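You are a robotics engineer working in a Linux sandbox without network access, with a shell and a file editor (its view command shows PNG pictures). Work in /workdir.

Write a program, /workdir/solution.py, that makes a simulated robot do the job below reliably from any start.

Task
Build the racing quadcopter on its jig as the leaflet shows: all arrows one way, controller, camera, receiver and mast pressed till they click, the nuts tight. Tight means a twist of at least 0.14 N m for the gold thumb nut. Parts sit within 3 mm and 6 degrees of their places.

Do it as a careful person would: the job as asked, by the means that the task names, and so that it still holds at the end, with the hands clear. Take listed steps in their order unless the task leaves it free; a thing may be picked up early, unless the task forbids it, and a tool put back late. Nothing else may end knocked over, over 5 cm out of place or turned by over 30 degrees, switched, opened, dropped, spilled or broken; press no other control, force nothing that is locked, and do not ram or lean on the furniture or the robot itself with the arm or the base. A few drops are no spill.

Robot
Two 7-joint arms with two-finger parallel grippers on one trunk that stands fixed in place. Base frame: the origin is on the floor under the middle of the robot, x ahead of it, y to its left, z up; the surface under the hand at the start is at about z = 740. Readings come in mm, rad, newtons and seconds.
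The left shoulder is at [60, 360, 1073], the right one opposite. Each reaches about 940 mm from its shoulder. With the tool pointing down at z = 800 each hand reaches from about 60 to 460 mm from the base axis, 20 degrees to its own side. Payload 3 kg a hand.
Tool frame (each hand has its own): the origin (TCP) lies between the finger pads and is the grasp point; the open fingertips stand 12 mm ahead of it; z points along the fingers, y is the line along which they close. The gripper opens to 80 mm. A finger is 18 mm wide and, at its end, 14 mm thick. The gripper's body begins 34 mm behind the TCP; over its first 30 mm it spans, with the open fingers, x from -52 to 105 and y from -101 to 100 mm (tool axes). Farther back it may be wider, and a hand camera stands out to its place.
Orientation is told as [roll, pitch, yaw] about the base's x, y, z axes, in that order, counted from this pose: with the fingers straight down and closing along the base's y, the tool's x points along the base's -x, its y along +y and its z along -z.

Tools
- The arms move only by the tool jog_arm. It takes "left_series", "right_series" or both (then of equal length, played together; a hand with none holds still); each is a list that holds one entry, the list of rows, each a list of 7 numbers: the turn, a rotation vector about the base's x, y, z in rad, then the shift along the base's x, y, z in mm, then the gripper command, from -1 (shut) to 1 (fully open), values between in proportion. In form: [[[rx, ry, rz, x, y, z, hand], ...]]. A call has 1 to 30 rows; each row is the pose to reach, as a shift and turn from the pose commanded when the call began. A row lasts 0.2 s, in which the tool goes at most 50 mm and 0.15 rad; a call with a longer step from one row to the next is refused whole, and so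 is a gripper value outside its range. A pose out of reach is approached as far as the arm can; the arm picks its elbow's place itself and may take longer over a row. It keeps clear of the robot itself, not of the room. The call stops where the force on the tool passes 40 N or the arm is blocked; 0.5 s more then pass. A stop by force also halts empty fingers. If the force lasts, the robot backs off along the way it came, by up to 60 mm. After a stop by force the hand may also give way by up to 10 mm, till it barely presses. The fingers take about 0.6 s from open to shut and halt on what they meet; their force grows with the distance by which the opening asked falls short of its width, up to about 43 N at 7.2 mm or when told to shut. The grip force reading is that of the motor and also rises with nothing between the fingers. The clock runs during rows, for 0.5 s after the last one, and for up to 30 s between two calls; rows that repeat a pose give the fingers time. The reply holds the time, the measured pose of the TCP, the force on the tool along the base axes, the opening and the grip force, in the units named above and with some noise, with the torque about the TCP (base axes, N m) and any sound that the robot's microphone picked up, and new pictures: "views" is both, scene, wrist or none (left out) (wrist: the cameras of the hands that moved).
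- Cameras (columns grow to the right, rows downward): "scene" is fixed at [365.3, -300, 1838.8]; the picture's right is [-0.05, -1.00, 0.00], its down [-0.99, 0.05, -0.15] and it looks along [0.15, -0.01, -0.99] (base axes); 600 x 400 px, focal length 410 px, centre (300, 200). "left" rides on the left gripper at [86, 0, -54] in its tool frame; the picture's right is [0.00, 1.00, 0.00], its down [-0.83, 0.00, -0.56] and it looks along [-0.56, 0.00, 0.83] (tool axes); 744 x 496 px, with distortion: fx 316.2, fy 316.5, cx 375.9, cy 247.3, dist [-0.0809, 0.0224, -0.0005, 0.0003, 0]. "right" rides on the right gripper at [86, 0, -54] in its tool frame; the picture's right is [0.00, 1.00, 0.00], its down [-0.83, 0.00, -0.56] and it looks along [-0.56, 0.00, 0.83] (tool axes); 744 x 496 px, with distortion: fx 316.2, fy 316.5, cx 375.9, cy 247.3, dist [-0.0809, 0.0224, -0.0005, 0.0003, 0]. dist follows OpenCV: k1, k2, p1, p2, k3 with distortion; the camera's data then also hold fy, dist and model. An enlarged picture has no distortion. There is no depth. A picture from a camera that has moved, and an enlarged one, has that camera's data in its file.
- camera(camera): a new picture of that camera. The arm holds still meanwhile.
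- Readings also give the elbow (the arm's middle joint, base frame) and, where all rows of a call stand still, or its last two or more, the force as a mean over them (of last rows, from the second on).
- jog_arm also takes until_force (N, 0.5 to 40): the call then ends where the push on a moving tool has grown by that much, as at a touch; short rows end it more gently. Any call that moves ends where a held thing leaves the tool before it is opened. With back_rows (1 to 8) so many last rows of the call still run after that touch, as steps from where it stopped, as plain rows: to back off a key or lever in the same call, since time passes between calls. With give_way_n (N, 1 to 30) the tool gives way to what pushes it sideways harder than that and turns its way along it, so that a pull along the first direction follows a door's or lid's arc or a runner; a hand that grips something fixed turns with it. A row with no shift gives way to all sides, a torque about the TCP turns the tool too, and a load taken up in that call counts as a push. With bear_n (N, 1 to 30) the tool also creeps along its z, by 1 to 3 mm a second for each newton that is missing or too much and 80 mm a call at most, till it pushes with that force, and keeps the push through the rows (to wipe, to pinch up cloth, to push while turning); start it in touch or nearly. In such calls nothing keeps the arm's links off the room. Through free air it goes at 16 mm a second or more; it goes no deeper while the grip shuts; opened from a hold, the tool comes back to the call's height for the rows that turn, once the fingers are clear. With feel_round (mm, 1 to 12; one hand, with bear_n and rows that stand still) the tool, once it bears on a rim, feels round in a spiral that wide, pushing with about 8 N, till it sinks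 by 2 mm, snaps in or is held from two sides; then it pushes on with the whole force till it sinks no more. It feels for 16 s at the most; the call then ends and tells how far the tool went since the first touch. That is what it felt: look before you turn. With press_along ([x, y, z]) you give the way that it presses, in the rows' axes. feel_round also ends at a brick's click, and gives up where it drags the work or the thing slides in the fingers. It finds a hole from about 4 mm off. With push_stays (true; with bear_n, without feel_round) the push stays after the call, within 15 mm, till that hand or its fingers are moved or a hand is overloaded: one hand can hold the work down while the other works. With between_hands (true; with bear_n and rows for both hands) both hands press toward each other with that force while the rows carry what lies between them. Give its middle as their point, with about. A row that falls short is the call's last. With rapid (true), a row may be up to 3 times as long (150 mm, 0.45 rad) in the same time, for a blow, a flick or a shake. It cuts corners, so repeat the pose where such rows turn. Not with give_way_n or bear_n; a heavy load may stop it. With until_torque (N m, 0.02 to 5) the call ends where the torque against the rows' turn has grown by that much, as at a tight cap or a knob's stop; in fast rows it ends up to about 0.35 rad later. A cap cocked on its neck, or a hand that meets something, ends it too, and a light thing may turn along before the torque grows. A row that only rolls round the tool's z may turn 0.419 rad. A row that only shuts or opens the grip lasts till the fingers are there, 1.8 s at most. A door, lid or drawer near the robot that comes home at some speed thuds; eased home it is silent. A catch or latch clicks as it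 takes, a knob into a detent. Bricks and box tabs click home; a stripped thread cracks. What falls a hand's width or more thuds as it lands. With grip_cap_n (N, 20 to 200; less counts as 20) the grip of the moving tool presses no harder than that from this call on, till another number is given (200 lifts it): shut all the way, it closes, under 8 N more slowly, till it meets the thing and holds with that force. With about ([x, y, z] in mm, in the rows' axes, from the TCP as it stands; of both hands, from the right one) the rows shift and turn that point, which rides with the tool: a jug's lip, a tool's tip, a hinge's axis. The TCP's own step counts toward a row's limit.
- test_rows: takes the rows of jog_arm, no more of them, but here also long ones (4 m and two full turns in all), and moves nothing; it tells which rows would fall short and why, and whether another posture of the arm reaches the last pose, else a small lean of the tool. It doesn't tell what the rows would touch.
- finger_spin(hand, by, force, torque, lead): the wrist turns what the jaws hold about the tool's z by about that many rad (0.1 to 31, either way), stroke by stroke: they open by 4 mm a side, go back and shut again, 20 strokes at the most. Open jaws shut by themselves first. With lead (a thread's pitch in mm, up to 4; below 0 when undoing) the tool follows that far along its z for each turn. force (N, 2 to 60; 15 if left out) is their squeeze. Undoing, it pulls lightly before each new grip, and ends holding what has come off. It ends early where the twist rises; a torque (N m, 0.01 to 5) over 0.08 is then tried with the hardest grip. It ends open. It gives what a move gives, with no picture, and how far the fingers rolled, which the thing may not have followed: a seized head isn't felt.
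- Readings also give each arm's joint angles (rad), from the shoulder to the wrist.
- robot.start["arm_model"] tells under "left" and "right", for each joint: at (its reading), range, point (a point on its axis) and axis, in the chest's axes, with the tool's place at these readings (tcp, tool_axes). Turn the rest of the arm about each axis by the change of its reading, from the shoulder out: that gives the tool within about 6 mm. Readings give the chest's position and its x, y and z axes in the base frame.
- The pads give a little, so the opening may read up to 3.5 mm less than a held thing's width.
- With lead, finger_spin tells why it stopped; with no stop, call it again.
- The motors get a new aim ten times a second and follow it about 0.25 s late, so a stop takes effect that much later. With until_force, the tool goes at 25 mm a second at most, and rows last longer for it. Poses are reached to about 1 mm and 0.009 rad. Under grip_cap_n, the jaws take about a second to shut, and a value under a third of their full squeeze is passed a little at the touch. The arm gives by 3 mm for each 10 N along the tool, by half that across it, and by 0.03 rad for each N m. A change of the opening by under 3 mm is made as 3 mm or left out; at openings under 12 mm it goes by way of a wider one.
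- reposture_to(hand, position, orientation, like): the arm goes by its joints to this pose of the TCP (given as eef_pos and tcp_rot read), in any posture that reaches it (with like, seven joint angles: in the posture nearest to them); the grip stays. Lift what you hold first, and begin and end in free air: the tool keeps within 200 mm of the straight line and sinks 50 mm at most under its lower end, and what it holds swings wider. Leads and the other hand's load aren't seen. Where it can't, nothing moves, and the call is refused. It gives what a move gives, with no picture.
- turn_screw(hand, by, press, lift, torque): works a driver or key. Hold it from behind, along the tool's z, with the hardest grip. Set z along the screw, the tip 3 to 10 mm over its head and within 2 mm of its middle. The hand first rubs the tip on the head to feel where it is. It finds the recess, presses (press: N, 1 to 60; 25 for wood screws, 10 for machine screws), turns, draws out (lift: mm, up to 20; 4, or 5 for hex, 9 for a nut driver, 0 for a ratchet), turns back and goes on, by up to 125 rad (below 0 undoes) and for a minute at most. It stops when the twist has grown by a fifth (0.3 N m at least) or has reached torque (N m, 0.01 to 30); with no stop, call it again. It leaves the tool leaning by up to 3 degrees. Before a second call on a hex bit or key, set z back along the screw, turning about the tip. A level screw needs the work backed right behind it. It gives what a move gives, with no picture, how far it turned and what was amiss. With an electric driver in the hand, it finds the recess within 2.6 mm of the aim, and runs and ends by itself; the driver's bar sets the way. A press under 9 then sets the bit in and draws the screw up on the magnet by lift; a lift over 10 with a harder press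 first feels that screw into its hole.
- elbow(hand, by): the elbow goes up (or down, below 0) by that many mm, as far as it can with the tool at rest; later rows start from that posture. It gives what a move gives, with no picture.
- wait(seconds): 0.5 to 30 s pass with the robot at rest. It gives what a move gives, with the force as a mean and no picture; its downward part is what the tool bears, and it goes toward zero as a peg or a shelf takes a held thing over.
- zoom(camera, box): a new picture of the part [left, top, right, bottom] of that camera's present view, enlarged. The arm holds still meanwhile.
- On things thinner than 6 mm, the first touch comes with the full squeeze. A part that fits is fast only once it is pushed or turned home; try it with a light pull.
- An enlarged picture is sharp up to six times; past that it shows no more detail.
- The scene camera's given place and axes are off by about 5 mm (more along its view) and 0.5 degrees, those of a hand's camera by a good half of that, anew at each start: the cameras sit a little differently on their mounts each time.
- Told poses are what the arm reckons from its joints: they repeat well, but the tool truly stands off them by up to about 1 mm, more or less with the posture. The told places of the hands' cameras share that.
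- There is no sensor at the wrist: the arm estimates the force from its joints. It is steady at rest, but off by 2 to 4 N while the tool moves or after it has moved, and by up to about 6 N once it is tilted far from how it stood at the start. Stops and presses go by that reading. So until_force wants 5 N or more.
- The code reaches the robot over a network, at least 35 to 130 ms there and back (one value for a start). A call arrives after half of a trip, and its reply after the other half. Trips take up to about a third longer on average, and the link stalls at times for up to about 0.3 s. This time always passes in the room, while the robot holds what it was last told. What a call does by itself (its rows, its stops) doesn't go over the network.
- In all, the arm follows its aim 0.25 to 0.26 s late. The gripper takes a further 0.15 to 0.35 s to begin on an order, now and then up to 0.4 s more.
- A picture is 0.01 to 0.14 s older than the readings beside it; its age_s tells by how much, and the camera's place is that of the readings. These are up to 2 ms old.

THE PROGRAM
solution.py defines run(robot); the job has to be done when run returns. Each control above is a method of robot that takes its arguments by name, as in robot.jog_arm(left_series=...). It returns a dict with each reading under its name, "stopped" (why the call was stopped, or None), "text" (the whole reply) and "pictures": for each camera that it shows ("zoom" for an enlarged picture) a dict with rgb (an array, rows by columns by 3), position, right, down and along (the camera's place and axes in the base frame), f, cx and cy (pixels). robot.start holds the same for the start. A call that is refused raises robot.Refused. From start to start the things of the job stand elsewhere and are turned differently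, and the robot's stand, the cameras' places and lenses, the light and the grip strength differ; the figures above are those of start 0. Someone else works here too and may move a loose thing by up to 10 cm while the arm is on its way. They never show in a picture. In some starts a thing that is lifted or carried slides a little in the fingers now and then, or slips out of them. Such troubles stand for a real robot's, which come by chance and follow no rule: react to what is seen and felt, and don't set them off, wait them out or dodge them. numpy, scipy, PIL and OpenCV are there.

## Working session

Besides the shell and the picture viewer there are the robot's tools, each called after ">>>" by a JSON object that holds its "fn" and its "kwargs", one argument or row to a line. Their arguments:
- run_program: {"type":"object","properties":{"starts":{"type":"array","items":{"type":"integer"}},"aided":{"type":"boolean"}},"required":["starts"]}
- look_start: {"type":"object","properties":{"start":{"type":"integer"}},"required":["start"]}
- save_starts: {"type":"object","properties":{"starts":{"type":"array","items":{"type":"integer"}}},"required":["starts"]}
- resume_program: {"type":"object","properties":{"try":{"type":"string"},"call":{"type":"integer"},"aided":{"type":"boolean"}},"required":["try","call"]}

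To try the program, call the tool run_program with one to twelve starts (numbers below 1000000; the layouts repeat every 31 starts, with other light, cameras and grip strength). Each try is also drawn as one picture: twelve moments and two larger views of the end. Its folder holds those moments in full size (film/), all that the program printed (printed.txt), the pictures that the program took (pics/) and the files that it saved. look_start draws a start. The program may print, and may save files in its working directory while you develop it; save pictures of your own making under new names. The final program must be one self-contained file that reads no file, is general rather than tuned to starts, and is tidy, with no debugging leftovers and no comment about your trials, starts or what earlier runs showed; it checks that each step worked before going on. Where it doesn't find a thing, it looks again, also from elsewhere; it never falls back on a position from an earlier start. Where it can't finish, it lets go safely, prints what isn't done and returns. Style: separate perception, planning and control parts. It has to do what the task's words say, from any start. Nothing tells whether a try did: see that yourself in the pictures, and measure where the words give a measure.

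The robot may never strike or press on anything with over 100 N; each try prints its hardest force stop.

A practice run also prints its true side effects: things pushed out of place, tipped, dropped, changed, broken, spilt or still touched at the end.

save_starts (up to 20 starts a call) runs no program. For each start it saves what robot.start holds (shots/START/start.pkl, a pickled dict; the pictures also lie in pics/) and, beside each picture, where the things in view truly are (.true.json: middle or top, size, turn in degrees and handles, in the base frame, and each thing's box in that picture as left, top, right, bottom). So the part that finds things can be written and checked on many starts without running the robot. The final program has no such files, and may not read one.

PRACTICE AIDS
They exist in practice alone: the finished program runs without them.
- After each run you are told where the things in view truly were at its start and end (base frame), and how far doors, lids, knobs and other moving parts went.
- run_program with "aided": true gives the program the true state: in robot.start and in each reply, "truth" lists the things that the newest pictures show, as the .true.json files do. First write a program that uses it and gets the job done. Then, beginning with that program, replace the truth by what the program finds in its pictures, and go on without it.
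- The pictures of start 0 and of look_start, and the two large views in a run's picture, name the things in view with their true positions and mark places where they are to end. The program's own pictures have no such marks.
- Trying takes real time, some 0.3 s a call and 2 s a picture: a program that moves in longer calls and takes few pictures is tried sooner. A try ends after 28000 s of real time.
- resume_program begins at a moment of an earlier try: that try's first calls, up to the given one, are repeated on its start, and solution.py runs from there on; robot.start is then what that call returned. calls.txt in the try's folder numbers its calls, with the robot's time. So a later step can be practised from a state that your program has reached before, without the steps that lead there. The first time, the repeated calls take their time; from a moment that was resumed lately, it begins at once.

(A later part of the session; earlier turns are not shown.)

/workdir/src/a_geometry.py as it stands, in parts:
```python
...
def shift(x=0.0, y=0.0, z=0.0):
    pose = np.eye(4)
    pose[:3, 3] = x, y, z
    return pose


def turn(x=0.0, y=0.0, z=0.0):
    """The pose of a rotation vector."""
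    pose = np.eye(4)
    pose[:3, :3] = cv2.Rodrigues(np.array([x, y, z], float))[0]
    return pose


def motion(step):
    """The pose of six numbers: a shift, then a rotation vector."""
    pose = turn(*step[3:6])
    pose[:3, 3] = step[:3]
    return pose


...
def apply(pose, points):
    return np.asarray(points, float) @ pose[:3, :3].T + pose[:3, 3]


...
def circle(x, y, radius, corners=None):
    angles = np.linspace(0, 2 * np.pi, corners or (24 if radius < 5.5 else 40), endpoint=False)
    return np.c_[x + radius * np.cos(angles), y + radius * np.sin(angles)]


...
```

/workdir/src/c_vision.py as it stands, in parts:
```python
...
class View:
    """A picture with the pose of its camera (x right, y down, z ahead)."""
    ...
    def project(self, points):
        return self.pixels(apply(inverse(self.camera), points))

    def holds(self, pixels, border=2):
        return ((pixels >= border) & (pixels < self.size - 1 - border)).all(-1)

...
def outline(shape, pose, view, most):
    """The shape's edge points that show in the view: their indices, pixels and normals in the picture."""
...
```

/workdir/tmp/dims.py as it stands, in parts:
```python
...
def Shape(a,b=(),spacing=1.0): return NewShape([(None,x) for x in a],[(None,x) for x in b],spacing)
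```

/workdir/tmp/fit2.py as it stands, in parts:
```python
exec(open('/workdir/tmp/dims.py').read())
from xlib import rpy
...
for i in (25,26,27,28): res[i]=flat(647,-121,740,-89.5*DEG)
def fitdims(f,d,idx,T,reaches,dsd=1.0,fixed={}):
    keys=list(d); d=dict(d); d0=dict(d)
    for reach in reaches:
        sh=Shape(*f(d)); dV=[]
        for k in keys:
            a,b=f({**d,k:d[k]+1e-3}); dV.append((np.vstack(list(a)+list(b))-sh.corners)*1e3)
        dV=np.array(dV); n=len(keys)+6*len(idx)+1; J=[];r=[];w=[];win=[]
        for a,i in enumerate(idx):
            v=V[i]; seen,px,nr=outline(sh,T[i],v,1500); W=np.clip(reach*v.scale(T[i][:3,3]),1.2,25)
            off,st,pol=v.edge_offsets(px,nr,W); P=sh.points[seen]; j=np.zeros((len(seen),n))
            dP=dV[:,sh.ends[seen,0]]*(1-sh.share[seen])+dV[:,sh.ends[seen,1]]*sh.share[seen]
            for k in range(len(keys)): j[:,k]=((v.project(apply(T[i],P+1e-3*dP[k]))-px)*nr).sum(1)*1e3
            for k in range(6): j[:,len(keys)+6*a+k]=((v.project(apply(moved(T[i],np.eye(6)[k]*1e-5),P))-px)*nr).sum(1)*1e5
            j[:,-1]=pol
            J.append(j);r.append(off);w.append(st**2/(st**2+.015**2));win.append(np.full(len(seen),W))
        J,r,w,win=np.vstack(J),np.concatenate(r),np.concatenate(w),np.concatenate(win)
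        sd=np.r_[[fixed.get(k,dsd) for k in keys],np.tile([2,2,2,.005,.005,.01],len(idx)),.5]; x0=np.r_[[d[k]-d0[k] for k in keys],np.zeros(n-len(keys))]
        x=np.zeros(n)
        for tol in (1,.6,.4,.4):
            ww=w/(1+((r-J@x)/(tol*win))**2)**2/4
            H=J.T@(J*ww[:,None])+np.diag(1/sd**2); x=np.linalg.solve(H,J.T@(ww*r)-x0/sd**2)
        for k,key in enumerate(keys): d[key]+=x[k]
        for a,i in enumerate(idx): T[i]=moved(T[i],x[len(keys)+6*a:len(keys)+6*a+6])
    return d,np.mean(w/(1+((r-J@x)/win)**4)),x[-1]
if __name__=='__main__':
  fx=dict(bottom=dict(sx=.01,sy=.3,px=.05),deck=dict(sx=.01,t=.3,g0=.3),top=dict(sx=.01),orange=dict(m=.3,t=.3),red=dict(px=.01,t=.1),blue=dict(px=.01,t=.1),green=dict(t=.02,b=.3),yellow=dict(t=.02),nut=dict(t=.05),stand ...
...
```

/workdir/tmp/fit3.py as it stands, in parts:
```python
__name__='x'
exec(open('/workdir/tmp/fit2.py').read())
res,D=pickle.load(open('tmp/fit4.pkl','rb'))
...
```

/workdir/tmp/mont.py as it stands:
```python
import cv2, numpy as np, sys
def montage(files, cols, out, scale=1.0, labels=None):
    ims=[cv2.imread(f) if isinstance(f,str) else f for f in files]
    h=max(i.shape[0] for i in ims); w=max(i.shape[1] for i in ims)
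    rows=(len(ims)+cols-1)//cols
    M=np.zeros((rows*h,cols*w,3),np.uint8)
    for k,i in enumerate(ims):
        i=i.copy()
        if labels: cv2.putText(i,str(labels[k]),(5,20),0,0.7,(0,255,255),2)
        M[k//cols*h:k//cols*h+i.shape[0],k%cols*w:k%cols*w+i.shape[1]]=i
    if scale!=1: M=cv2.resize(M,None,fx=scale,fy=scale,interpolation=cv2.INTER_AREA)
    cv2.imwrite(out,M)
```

>>> {"fn": "run_program", "kwargs": {
  "starts": [40,41,42,33,47,49,51,61],
  "aided": true
}}

```text
start 40: the program ran to its end; ended at 15 s after 10 calls; force stops 0; side effects: none; picture: runs/008_start40/film.png
truly, at the start (base frame, mm): bottom plate middle [759.0, -4.0, 781.0], turned -93.0 degrees; orange motor arm middle [642.0, -433.0, 757.0], turned 87.0 degrees; orange motor arm middle [425.0, -447.0, 757.0], turned 158.0 degrees; white motor arm middle [560.0, -459.0, 757.0], turned -87.0 degrees; white motor arm middle [696.0, -453.0, 757.0], turned -91.0 degrees; grey deck plate middle [525.0, 45.0, 766.0], turned 172.0 degrees; blue power board middle [754.0, -388.0, 744.0], turned 91.0 degrees; purple standoff middle [468.0, -17.0, 755.0], turned 90.0 degrees; purple standoff middle [600.0, 177.0, 755.0], turned 148.0 degrees; purple standoff middle [772.0, -121.0, 746.0], turned -89.0 degrees; purple standoff middle [393.0, -107.0, 755.0], turned -35.0 degrees; top plate middle [667.0, -22.0, 761.0], turned 86.0 degrees; red flight controller middle [720.0, -573.0, 745.0], turned -68.0 degrees; yellow nose camera middle [937.0, -480.0, 749.0], turned -55.0 degrees; green tail receiver middle [526.0, -570.0, 748.0], turned -39.0 degrees; white compass mast middle [430.0, 173.0, 762.0], turned -121.0 degrees
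truly, at the end (base frame, mm): bottom plate middle [759.0, -4.0, 781.0], turned -93.0 degrees; orange motor arm middle [642.0, -433.0, 757.0], turned 87.0 degrees; orange motor arm middle [425.0, -447.0, 757.0], turned 158.0 degrees; white motor arm middle [560.0, -459.0, 757.0], turned -87.0 degrees; white motor arm middle [696.0, -453.0, 757.0], turned -91.0 degrees; grey deck plate middle [525.0, 45.0, 766.0], turned 172.0 degrees; blue power board middle [754.0, -388.0, 744.0], turned 91.0 degrees; purple standoff middle [468.0, -17.0, 755.0], turned 90.0 degrees; purple standoff middle [600.0, 177.0, 755.0], turned 148.0 degrees; purple standoff middle [772.0, -121.0, 746.0], turned -89.0 degrees; purple standoff middle [393.0, -107.0, 755.0], turned -35.0 degrees; top plate middle [667.0, -22.0, 761.0], turned 86.0 degrees; red flight controller middle [720.0, -573.0, 745.0], turned -68.0 degrees; yellow nose camera middle [937.0, -480.0, 749.0], turned -55.0 degrees; green tail receiver middle [526.0, -570.0, 748.0], turned -39.0 degrees; white compass mast middle [430.0, 173.0, 762.0], turned -121.0 degrees

start 41: the program ran to its end; ended at 15 s after 10 calls; force stops 0; side effects: none; picture: runs/008_start41/film.png
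truly, at the start (base frame, mm): bottom plate middle [457.0, 97.0, 779.0], turned -99.0 degrees; orange motor arm middle [708.0, -297.0, 757.0], turned -9.0 degrees; orange motor arm middle [528.0, -359.0, 757.0], turned -88.0 degrees; white motor arm middle [608.0, -340.0, 757.0], turned -90.0 degrees; white motor arm middle [421.0, -323.0, 757.0], turned -120.0 degrees; grey deck plate middle [430.0, -91.0, 751.0], turned 122.0 degrees; blue power board middle [785.0, -199.0, 744.0], turned 59.0 degrees; purple standoff middle [657.0, -41.0, 761.0], turned -111.0 degrees; purple standoff middle [726.0, 248.0, 749.0], turned 2.0 degrees; purple standoff middle [636.0, 243.0, 761.0], turned 8.0 degrees; purple standoff middle [616.0, -79.0, 761.0], turned 146.0 degrees; top plate middle [853.0, 219.0, 752.0], turned -111.0 degrees; red flight controller middle [772.0, -400.0, 745.0], turned 3.0 degrees; yellow nose camera middle [417.0, -217.0, 749.0], turned -120.0 degrees; green tail receiver middle [468.0, -434.0, 748.0], turned -172.0 degrees; white compass mast middle [428.0, 250.0, 762.0], turned 43.0 degrees
truly, at the end (base frame, mm): bottom plate middle [457.0, 97.0, 779.0], turned -99.0 degrees; orange motor arm middle [708.0, -297.0, 757.0], turned -9.0 degrees; orange motor arm middle [528.0, -359.0, 757.0], turned -88.0 degrees; white motor arm middle [608.0, -340.0, 757.0], turned -90.0 degrees; white motor arm middle [421.0, -323.0, 757.0], turned -120.0 degrees; grey deck plate middle [430.0, -91.0, 751.0], turned 122.0 degrees; blue power board middle [785.0, -199.0, 744.0], turned 59.0 degrees; purple standoff middle [657.0, -41.0, 761.0], turned -111.0 degrees; purple standoff middle [726.0, 248.0, 749.0], turned 2.0 degrees; purple standoff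 middle [636.0, 243.0, 761.0], turned 8.0 degrees; purple standoff middle [616.0, -79.0, 761.0], turned 146.0 degrees; top plate middle [853.0, 219.0, 752.0], turned -111.0 degrees; red flight controller middle [772.0, -400.0, 745.0], turned 3.0 degrees; yellow nose camera middle [417.0, -217.0, 749.0], turned -120.0 degrees; green tail receiver middle [468.0, -434.0, 748.0], turned -172.0 degrees; white compass mast middle [428.0, 250.0, 762.0], turned 43.0 degrees

start 42: the program ran to its end; ended at 15 s after 10 calls; force stops 0; side effects: none; picture: runs/008_start42/film.png
truly, at the start (base frame, mm): bottom plate middle [736.0, 104.0, 776.0], turned 149.0 degrees; orange motor arm middle [641.0, -455.0, 757.0], turned -90.0 degrees; orange motor arm middle [505.0, -461.0, 757.0], turned 86.0 degrees; white motor arm middle [566.0, -477.0, 757.0], turned -96.0 degrees; white motor arm middle [702.0, -482.0, 757.0], turned -100.0 degrees; grey deck plate middle [457.0, -164.0, 751.0], turned 49.0 degrees; blue power board middle [934.0, -501.0, 744.0], turned -161.0 degrees; purple standoff middle [588.0, -176.0, 761.0], turned 81.0 degrees; purple standoff middle [380.0, 172.0, 755.0], turned 61.0 degrees; purple standoff middle [431.0, 59.0, 755.0], turned -149.0 degrees; purple standoff middle [802.0, 191.0, 755.0], turned 105.0 degrees; top plate middle [508.0, 53.0, 756.0], turned 91.0 degrees; red flight controller middle [870.0, -581.0, 745.0], turned 120.0 degrees; yellow nose camera middle [482.0, -298.0, 749.0], turned 130.0 degrees; green tail receiver middle [366.0, -302.0, 748.0], turned 30.0 degrees; white compass mast middle [865.0, 66.0, 762.0], turned 1.0 degrees
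truly, at the end (base frame, mm): bottom plate middle [736.0, 104.0, 776.0], turned 149.0 degrees; orange motor arm middle [641.0, -455.0, 757.0], turned -90.0 degrees; orange motor arm middle [505.0, -461.0, 757.0], turned 86.0 degrees; white motor arm middle [566.0, -477.0, 757.0], turned -96.0 degrees; white motor arm middle [702.0, -482.0, 757.0], turned -100.0 degrees; grey deck plate middle [457.0, -164.0, 751.0], turned 49.0 degrees; blue power board middle [934.0, -501.0, 744.0], turned -161.0 degrees; purple standoff middle [588.0, -176.0, 761.0], turned 81.0 degrees; purple standoff middle [380.0, 172.0, 755.0], turned 61.0 degrees; purple standoff middle [431.0, 59.0, 755.0], turned -149.0 degrees; purple standoff middle [802.0, 191.0, 755.0], turned 105.0 degrees; top plate middle [508.0, 53.0, 756.0], turned 91.0 degrees; red flight controller middle [870.0, -581.0, 745.0], turned 120.0 degrees; yellow nose camera middle [482.0, -298.0, 749.0], turned 130.0 degrees; green tail receiver middle [366.0, -302.0, 748.0], turned 30.0 degrees; white compass mast middle [865.0, 66.0, 762.0], turned 1.0 degrees

start 33: the program ran to its end; ended at 15 s after 10 calls; force stops 0; side effects: none; picture: runs/008_start33/film.png
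truly, at the start (base frame, mm): bottom plate middle [745.0, 18.0, 781.0], turned -90.0 degrees; orange motor arm middle [426.0, -169.0, 757.0], turned -72.0 degrees; orange motor arm middle [496.0, -457.0, 757.0], turned 94.0 degrees; white motor arm middle [555.0, -448.0, 757.0], turned -91.0 degrees; white motor arm middle [745.0, -483.0, 757.0], turned -87.0 degrees; grey deck plate middle [516.0, 82.0, 759.0], turned -180.0 degrees; blue power board middle [916.0, -490.0, 744.0], turned -67.0 degrees; purple standoff middle [747.0, 143.0, 755.0], turned 77.0 degrees; purple standoff middle [351.0, -177.0, 755.0], turned 100.0 degrees; purple standoff middle [489.0, -33.0, 755.0], turned -43.0 degrees; purple standoff middle [676.0, -82.0, 755.0], turned 86.0 degrees; top plate middle [650.0, 18.0, 761.0], turned -90.0 degrees; red flight controller middle [637.0, -459.0, 745.0], turned 106.0 degrees; yellow nose camera middle [673.0, -564.0, 749.0], turned 10.0 degrees; green tail receiver middle [351.0, -344.0, 748.0], turned 111.0 degrees; white compass mast middle [848.0, 129.0, 762.0], turned -22.0 degrees
truly, at the end (base frame, mm): bottom plate middle [745.0, 18.0, 781.0], turned -90.0 degrees; orange motor arm middle [426.0, -169.0, 757.0], turned -72.0 degrees; orange motor arm middle [496.0, -457.0, 757.0], turned 94.0 degrees; white motor arm middle [555.0, -448.0, 757.0], turned -91.0 degrees; white motor arm middle [745.0, -483.0, 757.0], turned -87.0 degrees; grey deck plate middle [516.0, 82.0, 759.0], turned -180.0 degrees; blue power board middle [916.0, -490.0, 744.0], turned -67.0 degrees; purple standoff middle [747.0, 143.0, 755.0], turned 77.0 degrees; purple standoff middle [351.0, -177.0, 755.0], turned 100.0 degrees; purple standoff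 middle [489.0, -33.0, 755.0], turned -43.0 degrees; purple standoff middle [676.0, -82.0, 755.0], turned 86.0 degrees; top plate middle [650.0, 18.0, 761.0], turned -90.0 degrees; red flight controller middle [637.0, -459.0, 745.0], turned 106.0 degrees; yellow nose camera middle [673.0, -564.0, 749.0], turned 10.0 degrees; green tail receiver middle [351.0, -344.0, 748.0], turned 111.0 degrees; white compass mast middle [848.0, 129.0, 762.0], turned -22.0 degrees

start 47: the program ran to its end; ended at 14 s after 10 calls; force stops 0; side effects: none; picture: runs/008_start47/film.png
truly, at the start (base frame, mm): bottom plate middle [742.0, 104.0, 781.0], turned -89.0 degrees; orange motor arm middle [450.0, -76.0, 757.0], turned 96.0 degrees; orange motor arm middle [591.0, -356.0, 757.0], turned 69.0 degrees; white motor arm middle [361.0, -312.0, 757.0], turned 118.0 degrees; white motor arm middle [758.0, -330.0, 757.0], turned -97.0 degrees; grey deck plate middle [459.0, -195.0, 751.0], turned 175.0 degrees; blue power board middle [845.0, -393.0, 744.0], turned -5.0 degrees; purple standoff middle [463.0, 161.0, 755.0], turned -88.0 degrees; purple standoff middle [664.0, 2.0, 761.0], turned -54.0 degrees; purple standoff middle [528.0, -39.0, 746.0], turned 89.0 degrees; purple standoff middle [725.0, -2.0, 761.0], turned 155.0 degrees; top plate middle [571.0, 103.0, 761.0], turned 90.0 degrees; red flight controller middle [695.0, -427.0, 745.0], turned -84.0 degrees; yellow nose camera middle [775.0, -500.0, 749.0], turned 142.0 degrees; green tail receiver middle [491.0, -476.0, 748.0], turned -18.0 degrees; white compass mast middle [771.0, 266.0, 762.0], turned -179.0 degrees
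truly, at the end (base frame, mm): bottom plate middle [742.0, 104.0, 781.0], turned -89.0 degrees; orange motor arm middle [450.0, -76.0, 757.0], turned 96.0 degrees; orange motor arm middle [591.0, -356.0, 757.0], turned 69.0 degrees; white motor arm middle [361.0, -312.0, 757.0], turned 118.0 degrees; white motor arm middle [758.0, -330.0, 757.0], turned -97.0 degrees; grey deck plate middle [459.0, -195.0, 751.0], turned 175.0 degrees; blue power board middle [845.0, -393.0, 744.0], turned -5.0 degrees; purple standoff middle [463.0, 161.0, 755.0], turned -88.0 degrees; purple standoff middle [664.0, 2.0, 761.0], turned -54.0 degrees; purple standoff middle [528.0, -39.0, 746.0], turned 89.0 degrees; purple standoff middle [725.0, -2.0, 761.0], turned 155.0 degrees; top plate middle [571.0, 103.0, 761.0], turned 90.0 degrees; red flight controller middle [695.0, -427.0, 745.0], turned -84.0 degrees; yellow nose camera middle [775.0, -500.0, 749.0], turned 142.0 degrees; green tail receiver middle [491.0, -476.0, 748.0], turned -18.0 degrees; white compass mast middle [771.0, 266.0, 762.0], turned -179.0 degrees

start 49: the program ran to its end; ended at 13 s after 10 calls; force stops 0; side effects: none; picture: runs/008_start49/film.png
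truly, at the start (base frame, mm): bottom plate middle [798.0, 144.0, 769.0], turned 117.0 degrees; orange motor arm middle [469.0, -285.0, 757.0], turned 111.0 degrees; orange motor arm middle [340.0, -446.0, 757.0], turned 37.0 degrees; white motor arm middle [454.0, -147.0, 757.0], turned -144.0 degrees; white motor arm middle [651.0, -415.0, 757.0], turned 89.0 degrees; grey deck plate middle [511.0, 20.0, 762.0], turned -88.0 degrees; blue power board middle [758.0, -355.0, 744.0], turned 46.0 degrees; purple standoff middle [610.0, 253.0, 755.0], turned -82.0 degrees; purple standoff middle [450.0, 97.0, 755.0], turned -105.0 degrees; purple standoff middle [659.0, -85.0, 761.0], turned -48.0 degrees; purple standoff middle [403.0, 144.0, 755.0], turned 41.0 degrees; top plate middle [650.0, 67.0, 761.0], turned -90.0 degrees; red flight controller middle [876.0, -461.0, 745.0], turned -139.0 degrees; yellow nose camera middle [583.0, -518.0, 749.0], turned 166.0 degrees; green tail receiver middle [729.0, -484.0, 748.0], turned 10.0 degrees; white compass mast middle [692.0, 232.0, 762.0], turned 96.0 degrees
truly, at the end (base frame, mm): bottom plate middle [798.0, 144.0, 769.0], turned 117.0 degrees; orange motor arm middle [469.0, -285.0, 757.0], turned 111.0 degrees; orange motor arm middle [340.0, -446.0, 757.0], turned 37.0 degrees; white motor arm middle [454.0, -147.0, 757.0], turned -144.0 degrees; white motor arm middle [651.0, -415.0, 757.0], turned 89.0 degrees; grey deck plate middle [511.0, 20.0, 762.0], turned -88.0 degrees; blue power board middle [758.0, -355.0, 744.0], turned 46.0 degrees; purple standoff middle [610.0, 253.0, 755.0], turned -82.0 degrees; purple standoff middle [450.0, 97.0, 755.0], turned -105.0 degrees; purple standoff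 middle [659.0, -85.0, 761.0], turned -48.0 degrees; purple standoff middle [403.0, 144.0, 755.0], turned 41.0 degrees; top plate middle [650.0, 67.0, 761.0], turned -90.0 degrees; red flight controller middle [876.0, -461.0, 745.0], turned -139.0 degrees; yellow nose camera middle [583.0, -518.0, 749.0], turned 166.0 degrees; green tail receiver middle [729.0, -484.0, 748.0], turned 10.0 degrees; white compass mast middle [692.0, 232.0, 762.0], turned 96.0 degrees

start 51: the program ran to its end; ended at 17 s after 10 calls; force stops 0; side effects: none; picture: runs/008_start51/film.png
truly, at the start (base frame, mm): bottom plate middle [860.0, -11.0, 766.0], turned 93.0 degrees; orange motor arm middle [454.0, -269.0, 757.0], turned 98.0 degrees; orange motor arm middle [358.0, -442.0, 757.0], turned 119.0 degrees; white motor arm middle [520.0, -542.0, 757.0], turned -78.0 degrees; white motor arm middle [764.0, -545.0, 757.0], turned 82.0 degrees; grey deck plate middle [514.0, -18.0, 763.0], turned 92.0 degrees; blue power board middle [816.0, -665.0, 744.0], turned 86.0 degrees; purple standoff middle [700.0, 36.0, 755.0], turned 55.0 degrees; purple standoff middle [685.0, -243.0, 761.0], turned -87.0 degrees; purple standoff middle [789.0, 101.0, 755.0], turned 107.0 degrees; top plate middle [680.0, -114.0, 761.0], turned -47.0 degrees; red flight controller middle [582.0, -671.0, 745.0], turned 80.0 degrees; yellow nose camera middle [701.0, -571.0, 749.0], turned 149.0 degrees; green tail receiver middle [446.0, -404.0, 748.0], turned -46.0 degrees; white compass mast middle [750.0, 23.0, 762.0], turned -99.0 degrees; gold thumb nut middle [875.0, -670.0, 746.0], turned 71.0 degrees
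truly, at the end (base frame, mm): bottom plate middle [860.0, -11.0, 766.0], turned 93.0 degrees; orange motor arm middle [454.0, -269.0, 757.0], turned 98.0 degrees; orange motor arm middle [358.0, -442.0, 757.0], turned 119.0 degrees; white motor arm middle [520.0, -542.0, 757.0], turned -78.0 degrees; white motor arm middle [764.0, -545.0, 757.0], turned 82.0 degrees; grey deck plate middle [514.0, -18.0, 763.0], turned 92.0 degrees; blue power board middle [816.0, -665.0, 744.0], turned 86.0 degrees; purple standoff middle [700.0, 36.0, 755.0], turned 55.0 degrees; purple standoff middle [347.0, -22.0, 755.0], turned 136.0 degrees; purple standoff middle [685.0, -243.0, 761.0], turned -87.0 degrees; purple standoff middle [789.0, 101.0, 755.0], turned 107.0 degrees; top plate middle [680.0, -114.0, 761.0], turned -47.0 degrees; red flight controller middle [582.0, -671.0, 745.0], turned 80.0 degrees; yellow nose camera middle [701.0, -571.0, 749.0], turned 149.0 degrees; green tail receiver middle [446.0, -404.0, 748.0], turned -46.0 degrees; white compass mast middle [750.0, 23.0, 762.0], turned -99.0 degrees

start 61: the program ran to its end; ended at 13 s after 10 calls; force stops 0; side effects: none; picture: runs/008_start61/film.png
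truly, at the start (base frame, mm): bottom plate middle [671.0, 251.0, 775.0], turned -1.0 degrees; orange motor arm middle [652.0, -341.0, 757.0], turned -86.0 degrees; orange motor arm middle [444.0, -275.0, 757.0], turned 95.0 degrees; white motor arm middle [544.0, -322.0, 757.0], turned -65.0 degrees; white motor arm middle [722.0, -330.0, 757.0], turned -85.0 degrees; grey deck plate middle [451.0, -80.0, 751.0], turned 127.0 degrees; blue power board middle [655.0, -460.0, 744.0], turned 20.0 degrees; purple standoff middle [822.0, 154.0, 755.0], turned 109.0 degrees; purple standoff middle [908.0, 144.0, 755.0], turned -2.0 degrees; purple standoff middle [596.0, -24.0, 761.0], turned 144.0 degrees; purple standoff middle [459.0, 36.0, 755.0], turned -176.0 degrees; top plate middle [614.0, 111.0, 758.0], turned -172.0 degrees; red flight controller middle [556.0, -440.0, 745.0], turned 64.0 degrees; yellow nose camera middle [366.0, -354.0, 749.0], turned 48.0 degrees; green tail receiver middle [449.0, -469.0, 748.0], turned -28.0 degrees; white compass mast middle [799.0, 210.0, 762.0], turned 63.0 degrees
truly, at the end (base frame, mm): bottom plate middle [671.0, 251.0, 775.0], turned -1.0 degrees; orange motor arm middle [652.0, -341.0, 757.0], turned -86.0 degrees; orange motor arm middle [444.0, -275.0, 757.0], turned 95.0 degrees; white motor arm middle [544.0, -322.0, 757.0], turned -65.0 degrees; white motor arm middle [722.0, -330.0, 757.0], turned -85.0 degrees; grey deck plate middle [451.0, -80.0, 751.0], turned 127.0 degrees; blue power board middle [655.0, -460.0, 744.0], turned 20.0 degrees; purple standoff middle [822.0, 154.0, 755.0], turned 109.0 degrees; purple standoff middle [908.0, 144.0, 755.0], turned -2.0 degrees; purple standoff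 middle [596.0, -24.0, 761.0], turned 144.0 degrees; purple standoff middle [459.0, 36.0, 755.0], turned -176.0 degrees; top plate middle [614.0, 111.0, 758.0], turned -172.0 degrees; red flight controller middle [556.0, -440.0, 745.0], turned 64.0 degrees; yellow nose camera middle [366.0, -354.0, 749.0], turned 48.0 degrees; green tail receiver middle [449.0, -469.0, 748.0], turned -28.0 degrees; white compass mast middle [799.0, 210.0, 762.0], turned 63.0 degrees
```

```bash
cd /workdir; ls -d runs/008*; python3 -c "
import sys,glob,pickle; sys.path.insert(0,'tmp')
from mont import *
o,t=pickle.load(open('runs/008_start41/survey.pkl','rb'))
print(len(t),[x['name'] for x in t if 'arm' not in x['name'] and 'stand' not in x['name']])
montage([v['pic']['rgb'][::-1,::-1,::-1].copy() for v in [o[k] for k in (0,5,4,1,6,3,2,7,8)]],3,'tmp/m.png',0.85)
"
```

```text
runs/008_start33
runs/008_start40
runs/008_start41
runs/008_start42
runs/008_start47
runs/008_start49
runs/008_start51
runs/008_start61
16 ['bottom plate', 'grey deck plate', 'blue power board', 'top plate', 'red flight controller', 'yellow nose camera', 'green tail receiver', 'white compass mast']
```

View /workdir/tmp/m.png

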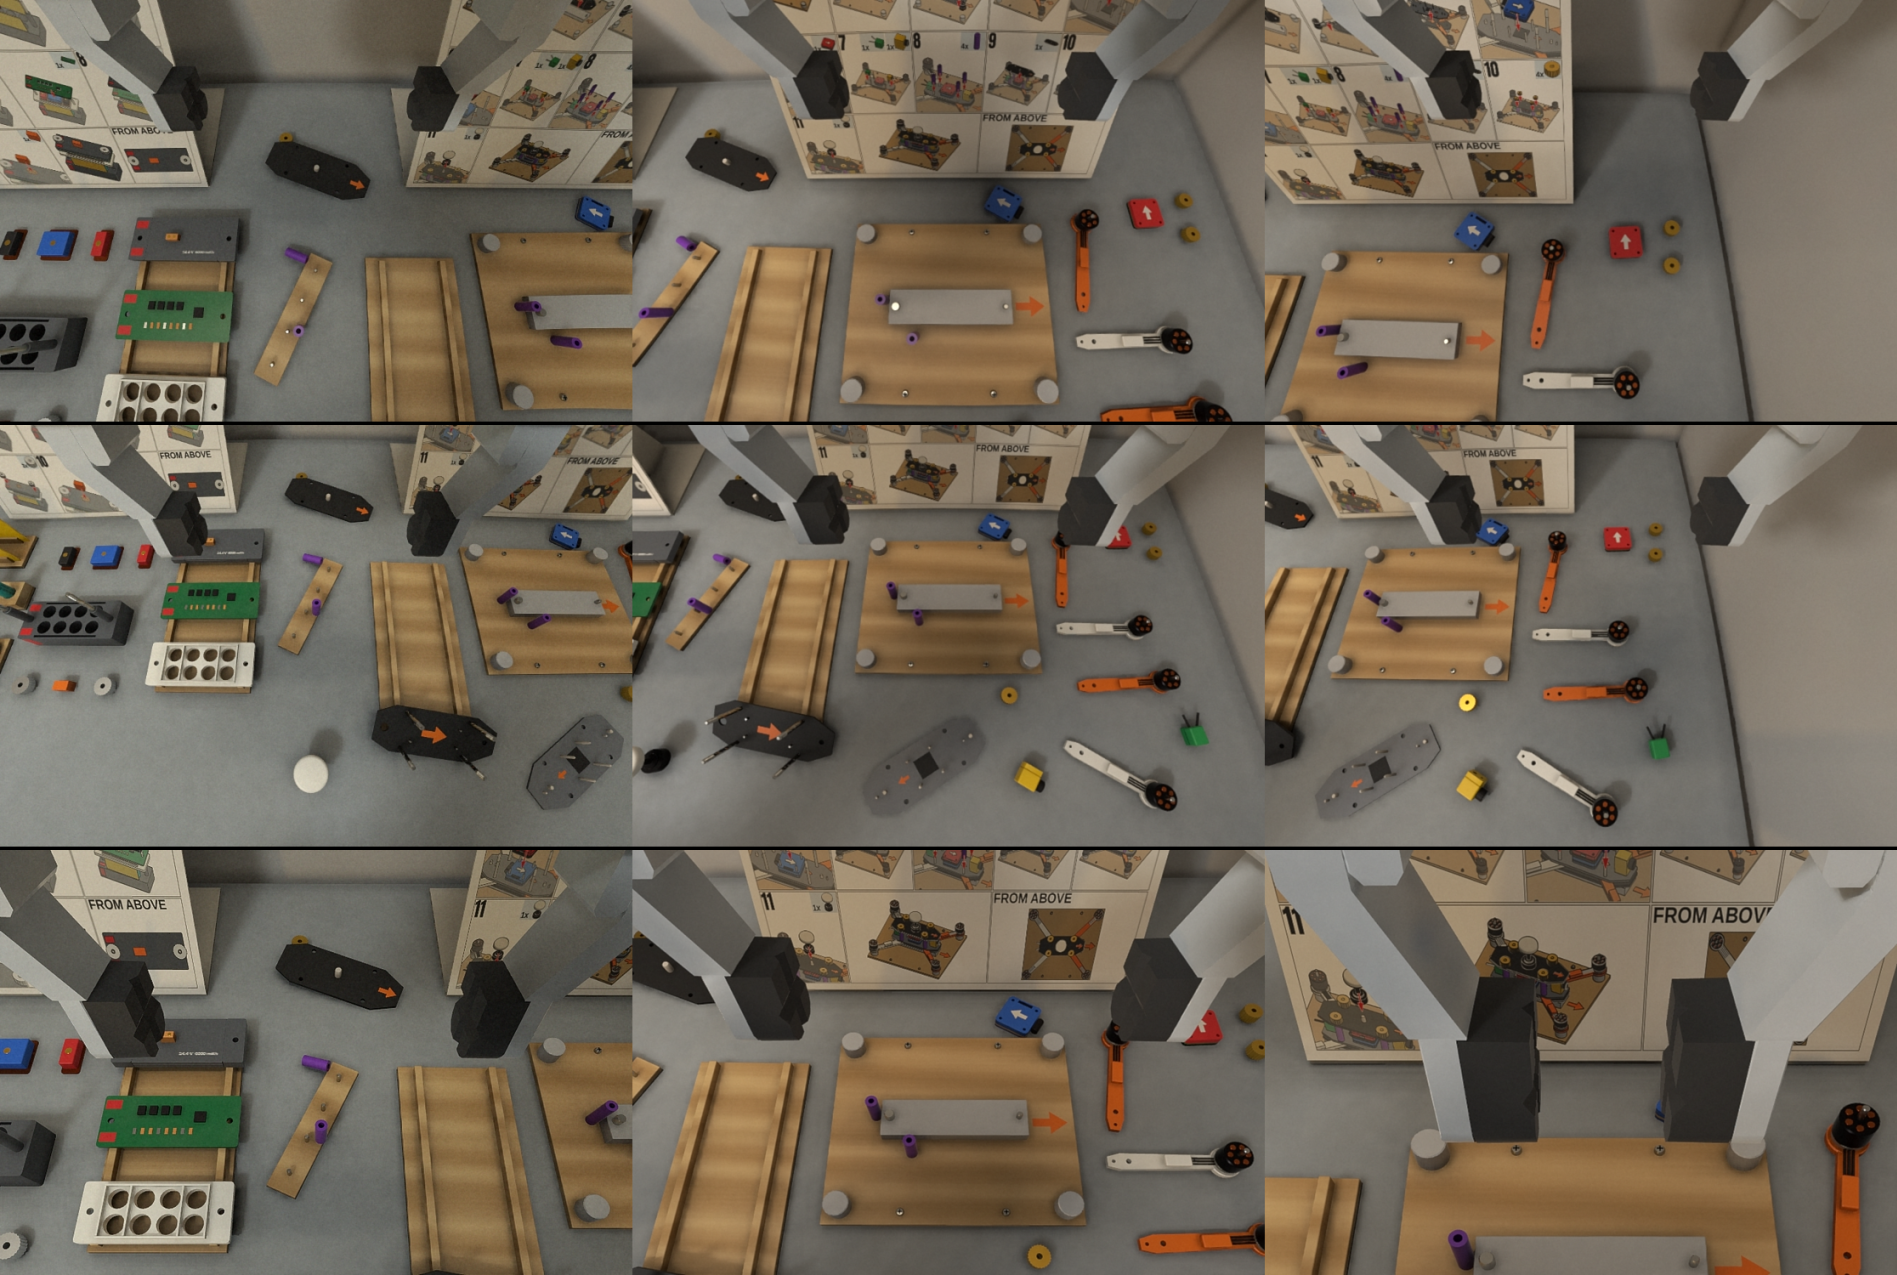

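```bash
cd /workdir
cat > tmp/load.py <<'E'
import sys,pickle,glob,json,time,os
sys.path[:0]=['/workdir/tmp','/workdir']
for f_ in sorted(glob.glob('/workdir/src/[a-y]_*.py')): exec(compile(open(f_).read(),f_,'exec'))
from mont import montage
np.set_printoptions(suppress=True,precision=2,linewidth=170)
def campose(p):
    T=np.eye(4); R=np.array([p['right'],p['down'],p['along']]).T; u,_,v=np.linalg.svd(R); T[:3,:3]=u@v; T[:3,3]=p['position']; return T
def draw(view,items,most=1500,gamma=.7,scale=1):
    im=(255*(view.rgb[:,:,::-1]/255.)**gamma).astype('u1').copy()
    if scale!=1: im=cv2.resize(im,None,fx=scale,fy=scale,interpolation=cv2.INTER_CUBIC)
    for sh,T in items:
        for p in outline(sh,T,view,most)[1]: cv2.circle(im,tuple((((p+.5)*scale-.5)*16).astype(int)),11,(0,255,0),-1,cv2.LINE_AA,4)
    return im
NAMES={'bottom plate':'bottom plate','orange motor arm':'orange arm','white motor arm':'white arm','grey deck plate':'deck plate','blue power board':'power board','purple standoff':'standoff','top plate':'top plate','red flight controller':'controller','yellow nose camera':'camera','green tail receiver':'receiver','white compass mast':'mast','gold thumb nut':'nut'}
def truepose(t):
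    k=NAMES[t['name']]; return k,shift(*t['centre'])@turn(0,0,t['yaw']*DEG)@(turn(np.pi/2,0,0) if k=='camera' and t['tilt']>80 else np.eye(4))@shift(*-SHAPES[k].middle)
E
cat > tmp/col.py <<'E'
exec(open('/workdir/tmp/load.py').read())
pts={'bottom plate':[('black',(-30,0,3)),('black',(40,0,3)),('orange',(3,0,3))],'top plate':[('black',(-30,0,3)),('black',(30,0,3))],'orange arm':[('orange',(20,0,5)),('orange',(47,0,10))],'white arm':[('white',(20,0,5)),('white',(47,0,10))],'deck plate':[('grey',(-35,0,3)),('black2',(0,0,3))],'power board':[('blue',(0,13,9))],'controller':[('red',(0,13,10))],'receiver':[('green',(0,0,12))],'camera':[('yellow',(-2,0,12))],'standoff':[('purple',(0,0,15))],'mast':[('white',(0,0,44))],'nut':[('gold',(0,0,5))]}
data={}; tabs=[]
def do(pic,truth):
    v=View(pic,campose(pic)); im=cv2.GaussianBlur(v.rgb.astype('f4'),(0,0),.8)
    g=np.array([(x,y,740) for x in range(400,800,10) for y in range(-480,300,10)]); p=v.project(g); p=p[v.holds(p)&(p[:,1]<340)].astype(int)
    c=im[p[:,1],p[:,0]]; c=c[(c.max(1)-c.min(1))/c.max(1)<.3]; tab=np.median(c/c.mean(1,keepdims=True),0); lv=np.median(c.mean(1)); tabs.append([*tab,lv/100])
    im=im/tab/lv; hsv=cv2.cvtColor(im.astype('f4'),cv2.COLOR_RGB2HSV)
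    data.setdefault('table',[]).extend(hsv[p[:,1],p[:,0]][hsv[p[:,1],p[:,0],1]<.25][::20]); w=hsv[p[:,1],p[:,0]]; data.setdefault('wood?',[]).extend(w[(w[:,1]>.3)&(w[:,0]>15)&(w[:,0]<60)][::5])
    for t in truth:
        if t['name'] not in NAMES or (t['tilt']>3 and 'camera' not in t['name']): continue
        k,T=truepose(t)
        for n,q in pts[k]:
            u=v.project(apply(T,q))
            if v.holds(u,5) and u[1]<340: data.setdefault(n,[]).append(hsv[int(u[1]+.5),int(u[0]+.5)])
for s in range(31):
    d=pickle.load(open(f'shots/{s}/start.pkl','rb'))
    for h in('left','right'): do(d['pictures'][h],json.load(open(f'shots/{s}/pics/000_{h}.true.json'))['things'])
for f in glob.glob('runs/008*/survey.pkl'):
    o,t=pickle.load(open(f,'rb'))
    for x in o:
        if x['name']=='survey': do(x['pic'],t)
print(np.percentile(tabs,[0,10,50,90,100],axis=0))
for n,v in data.items():
    v=np.array(v); 
    if n=='red': v[:,0]=(v[:,0]+180)%360-180
    print(n,len(v),*[np.percentile(v[:,k],[2,10,50,90,98]) for k in range(3)])
E
python3 tmp/col.py
```

```text
[[0.91 0.98 0.89 0.87]
 [0.98 0.99 0.92 0.93]
 [1.02 1.01 0.97 1.11]
 [1.08 1.02 1.02 1.34]
 [1.11 1.03 1.08 1.44]]
table 7852 [  9.73  24.22 180.61 240.02 341.12] [0.   0.01 0.02 0.08 0.18] [0.3  0.67 1.01 1.3  1.51]
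wood? 15334 [19.14 30.86 32.96 34.92 36.09] [0.33 0.39 0.45 0.51 0.78] [0.39 0.82 1.31 1.56 1.72]
white 317 [28.3  31.41 34.66 38.33 46.1 ] [0.04 0.05 0.08 0.1  0.13] [1.17 1.42 1.64 1.87 2.06]
grey 41 [ 14.39 226.79 271.81 326.59 348.64] [0.01 0.01 0.02 0.03 0.06] [0.72 0.74 0.86 1.06 1.13]
black2 41 [  7.01  13.3   30.42  35.4  286.42] [0.03 0.05 0.08 0.12 0.14] [0.27 0.29 0.34 0.45 0.73]
purple 239 [ 39.89 269.62 274.67 299.56 329.09] [0.17 0.32 0.52 0.6  0.64] [0.41 0.52 0.68 1.1  1.31]
orange 290 [19.15 20.16 21.82 22.9  23.84] [0.6  0.71 0.81 0.86 0.87] [1.   1.35 1.59 1.78 1.89]
red 60 [-0.64 -0.46  0.41  1.44  3.25] [0.58 0.7  0.76 0.77 0.78] [1.   1.15 1.34 1.53 1.69]
yellow 55 [39.7  44.1  45.46 46.59 47.24] [0.66 0.72 0.86 0.9  0.91] [0.78 1.12 1.5  1.76 1.89]
green 54 [133.89 134.65 136.72 138.34 139.3 ] [0.52 0.58 0.65 0.68 0.69] [0.75 0.88 1.   1.1  1.2 ]
black 208 [ 6.4  15.42 27.4  42.   64.15] [0.03 0.05 0.08 0.13 0.32] [0.25 0.28 0.34 0.43 0.68]
blue 42 [219.99 220.32 221.15 221.97 224.03] [0.52 0.66 0.71 0.73 0.75] [0.64 1.01 1.21 1.35 1.42]
gold 17 [16.66 37.25 39.85 40.5  40.95] [0.26 0.71 0.75 0.76 0.91] [0.45 0.68 0.89 1.1  1.27]
```

```bash
cd /workdir; cat > tmp/fing.py <<'E'
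__name__='x'
src=open('/workdir/tmp/fit2.py').read()
exec(open('/workdir/tmp/dims.py').read()); from xlib import rpy
exec(src[src.index('def fitdims'):src.index("if __name__")].replace('[2,2,2,.005,.005,.01]','[1,1,1,.0005,.0005,.0005]'))
X=np.eye(4); X[:3,:3]=np.array([[0,1,0],[-.827,0,-.5622],[-.5622,0,.827]]).T; X[:3,3]=86.1,0,-53.8
def xz(out,y0,y1): return np.array([(x,y,z) for x,z in out for y in (y0,y1)])
def prof(a,z0,z1,c,e): return [(-a,z0),(a,z0),(a,z1-c),(a-e,z1),(e-a,z1),(-a,z1-c)]
def finger(d):
    pad=np.vstack([xz(prof(d['a'],d['z0'],d['z1'],d['c'],d['e']),d['g0'],d['g1']),xz(prof(d['a']-d['i'],d['z0']+d['iz'],d['z1']-d['iz2'],d['c'],d['e']),0,0.01)])
    tip=xz(prof(d['a'],d['zk'],d['z1'],d['c'],d['e']),d['g1'],d['g2'])
    slant=np.array([(s*x,y,z) for s in(1,-1) for x,y,z in [(d['a'],d['g1'],d['zk']),(d['a'],d['g2'],d['zk']),(d['b'],d['h2'],d['zt']),(d['b'],d['h1'],d['zt']),(d['a'],d['g3'],d['z0'])]])
    root=box(-d['b'],d['b'],d['h3'],d['h2'],-36,d['zt'])
    return [pad,tip,slant,root]
def both(w): return lambda d:([apply(turn(0,0,a)@shift(0,w/2,0),s) for a in (0,np.pi) for s in finger(d)],[])
d=dict(a=8.8,z0=-8,z1=12,c=2.5,e=2.5,g0=1.5,g1=10.3,g2=14.3,g3=7.5,i=2,iz=2,iz2=1,zk=-5,b=10.5,h1=18,h2=26,h3=13,zt=-23)
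o=pickle.load(open('runs/007_start4/survey.pkl','rb'))[6:]
cam=X@motion([.6,2,-.85,-.0017,-.0028,-.0028])
ims=[]
for k in (0,1,2):
    v=View(o[k]['pic'],cam); im=draw(v,[(Shape(*both(o[k]['w'])(d)),np.eye(4))],2500); ims.append(cv2.resize(im[100:400,372:744] if k else im[100:400,372:744],None,fx=1.7,fy=1.7))
    ims.append(cv2.resize((255*(v.rgb[100:400,372:744,::-1]/255.)**.55).astype('u1'),None,fx=1.7,fy=1.7))
if sys.argv[-1]=='show': montage(ims[::2]+ims[1::2],3,'tmp/m.png')
E
python3 tmp/fing.py show
```

```text
(no output)
```

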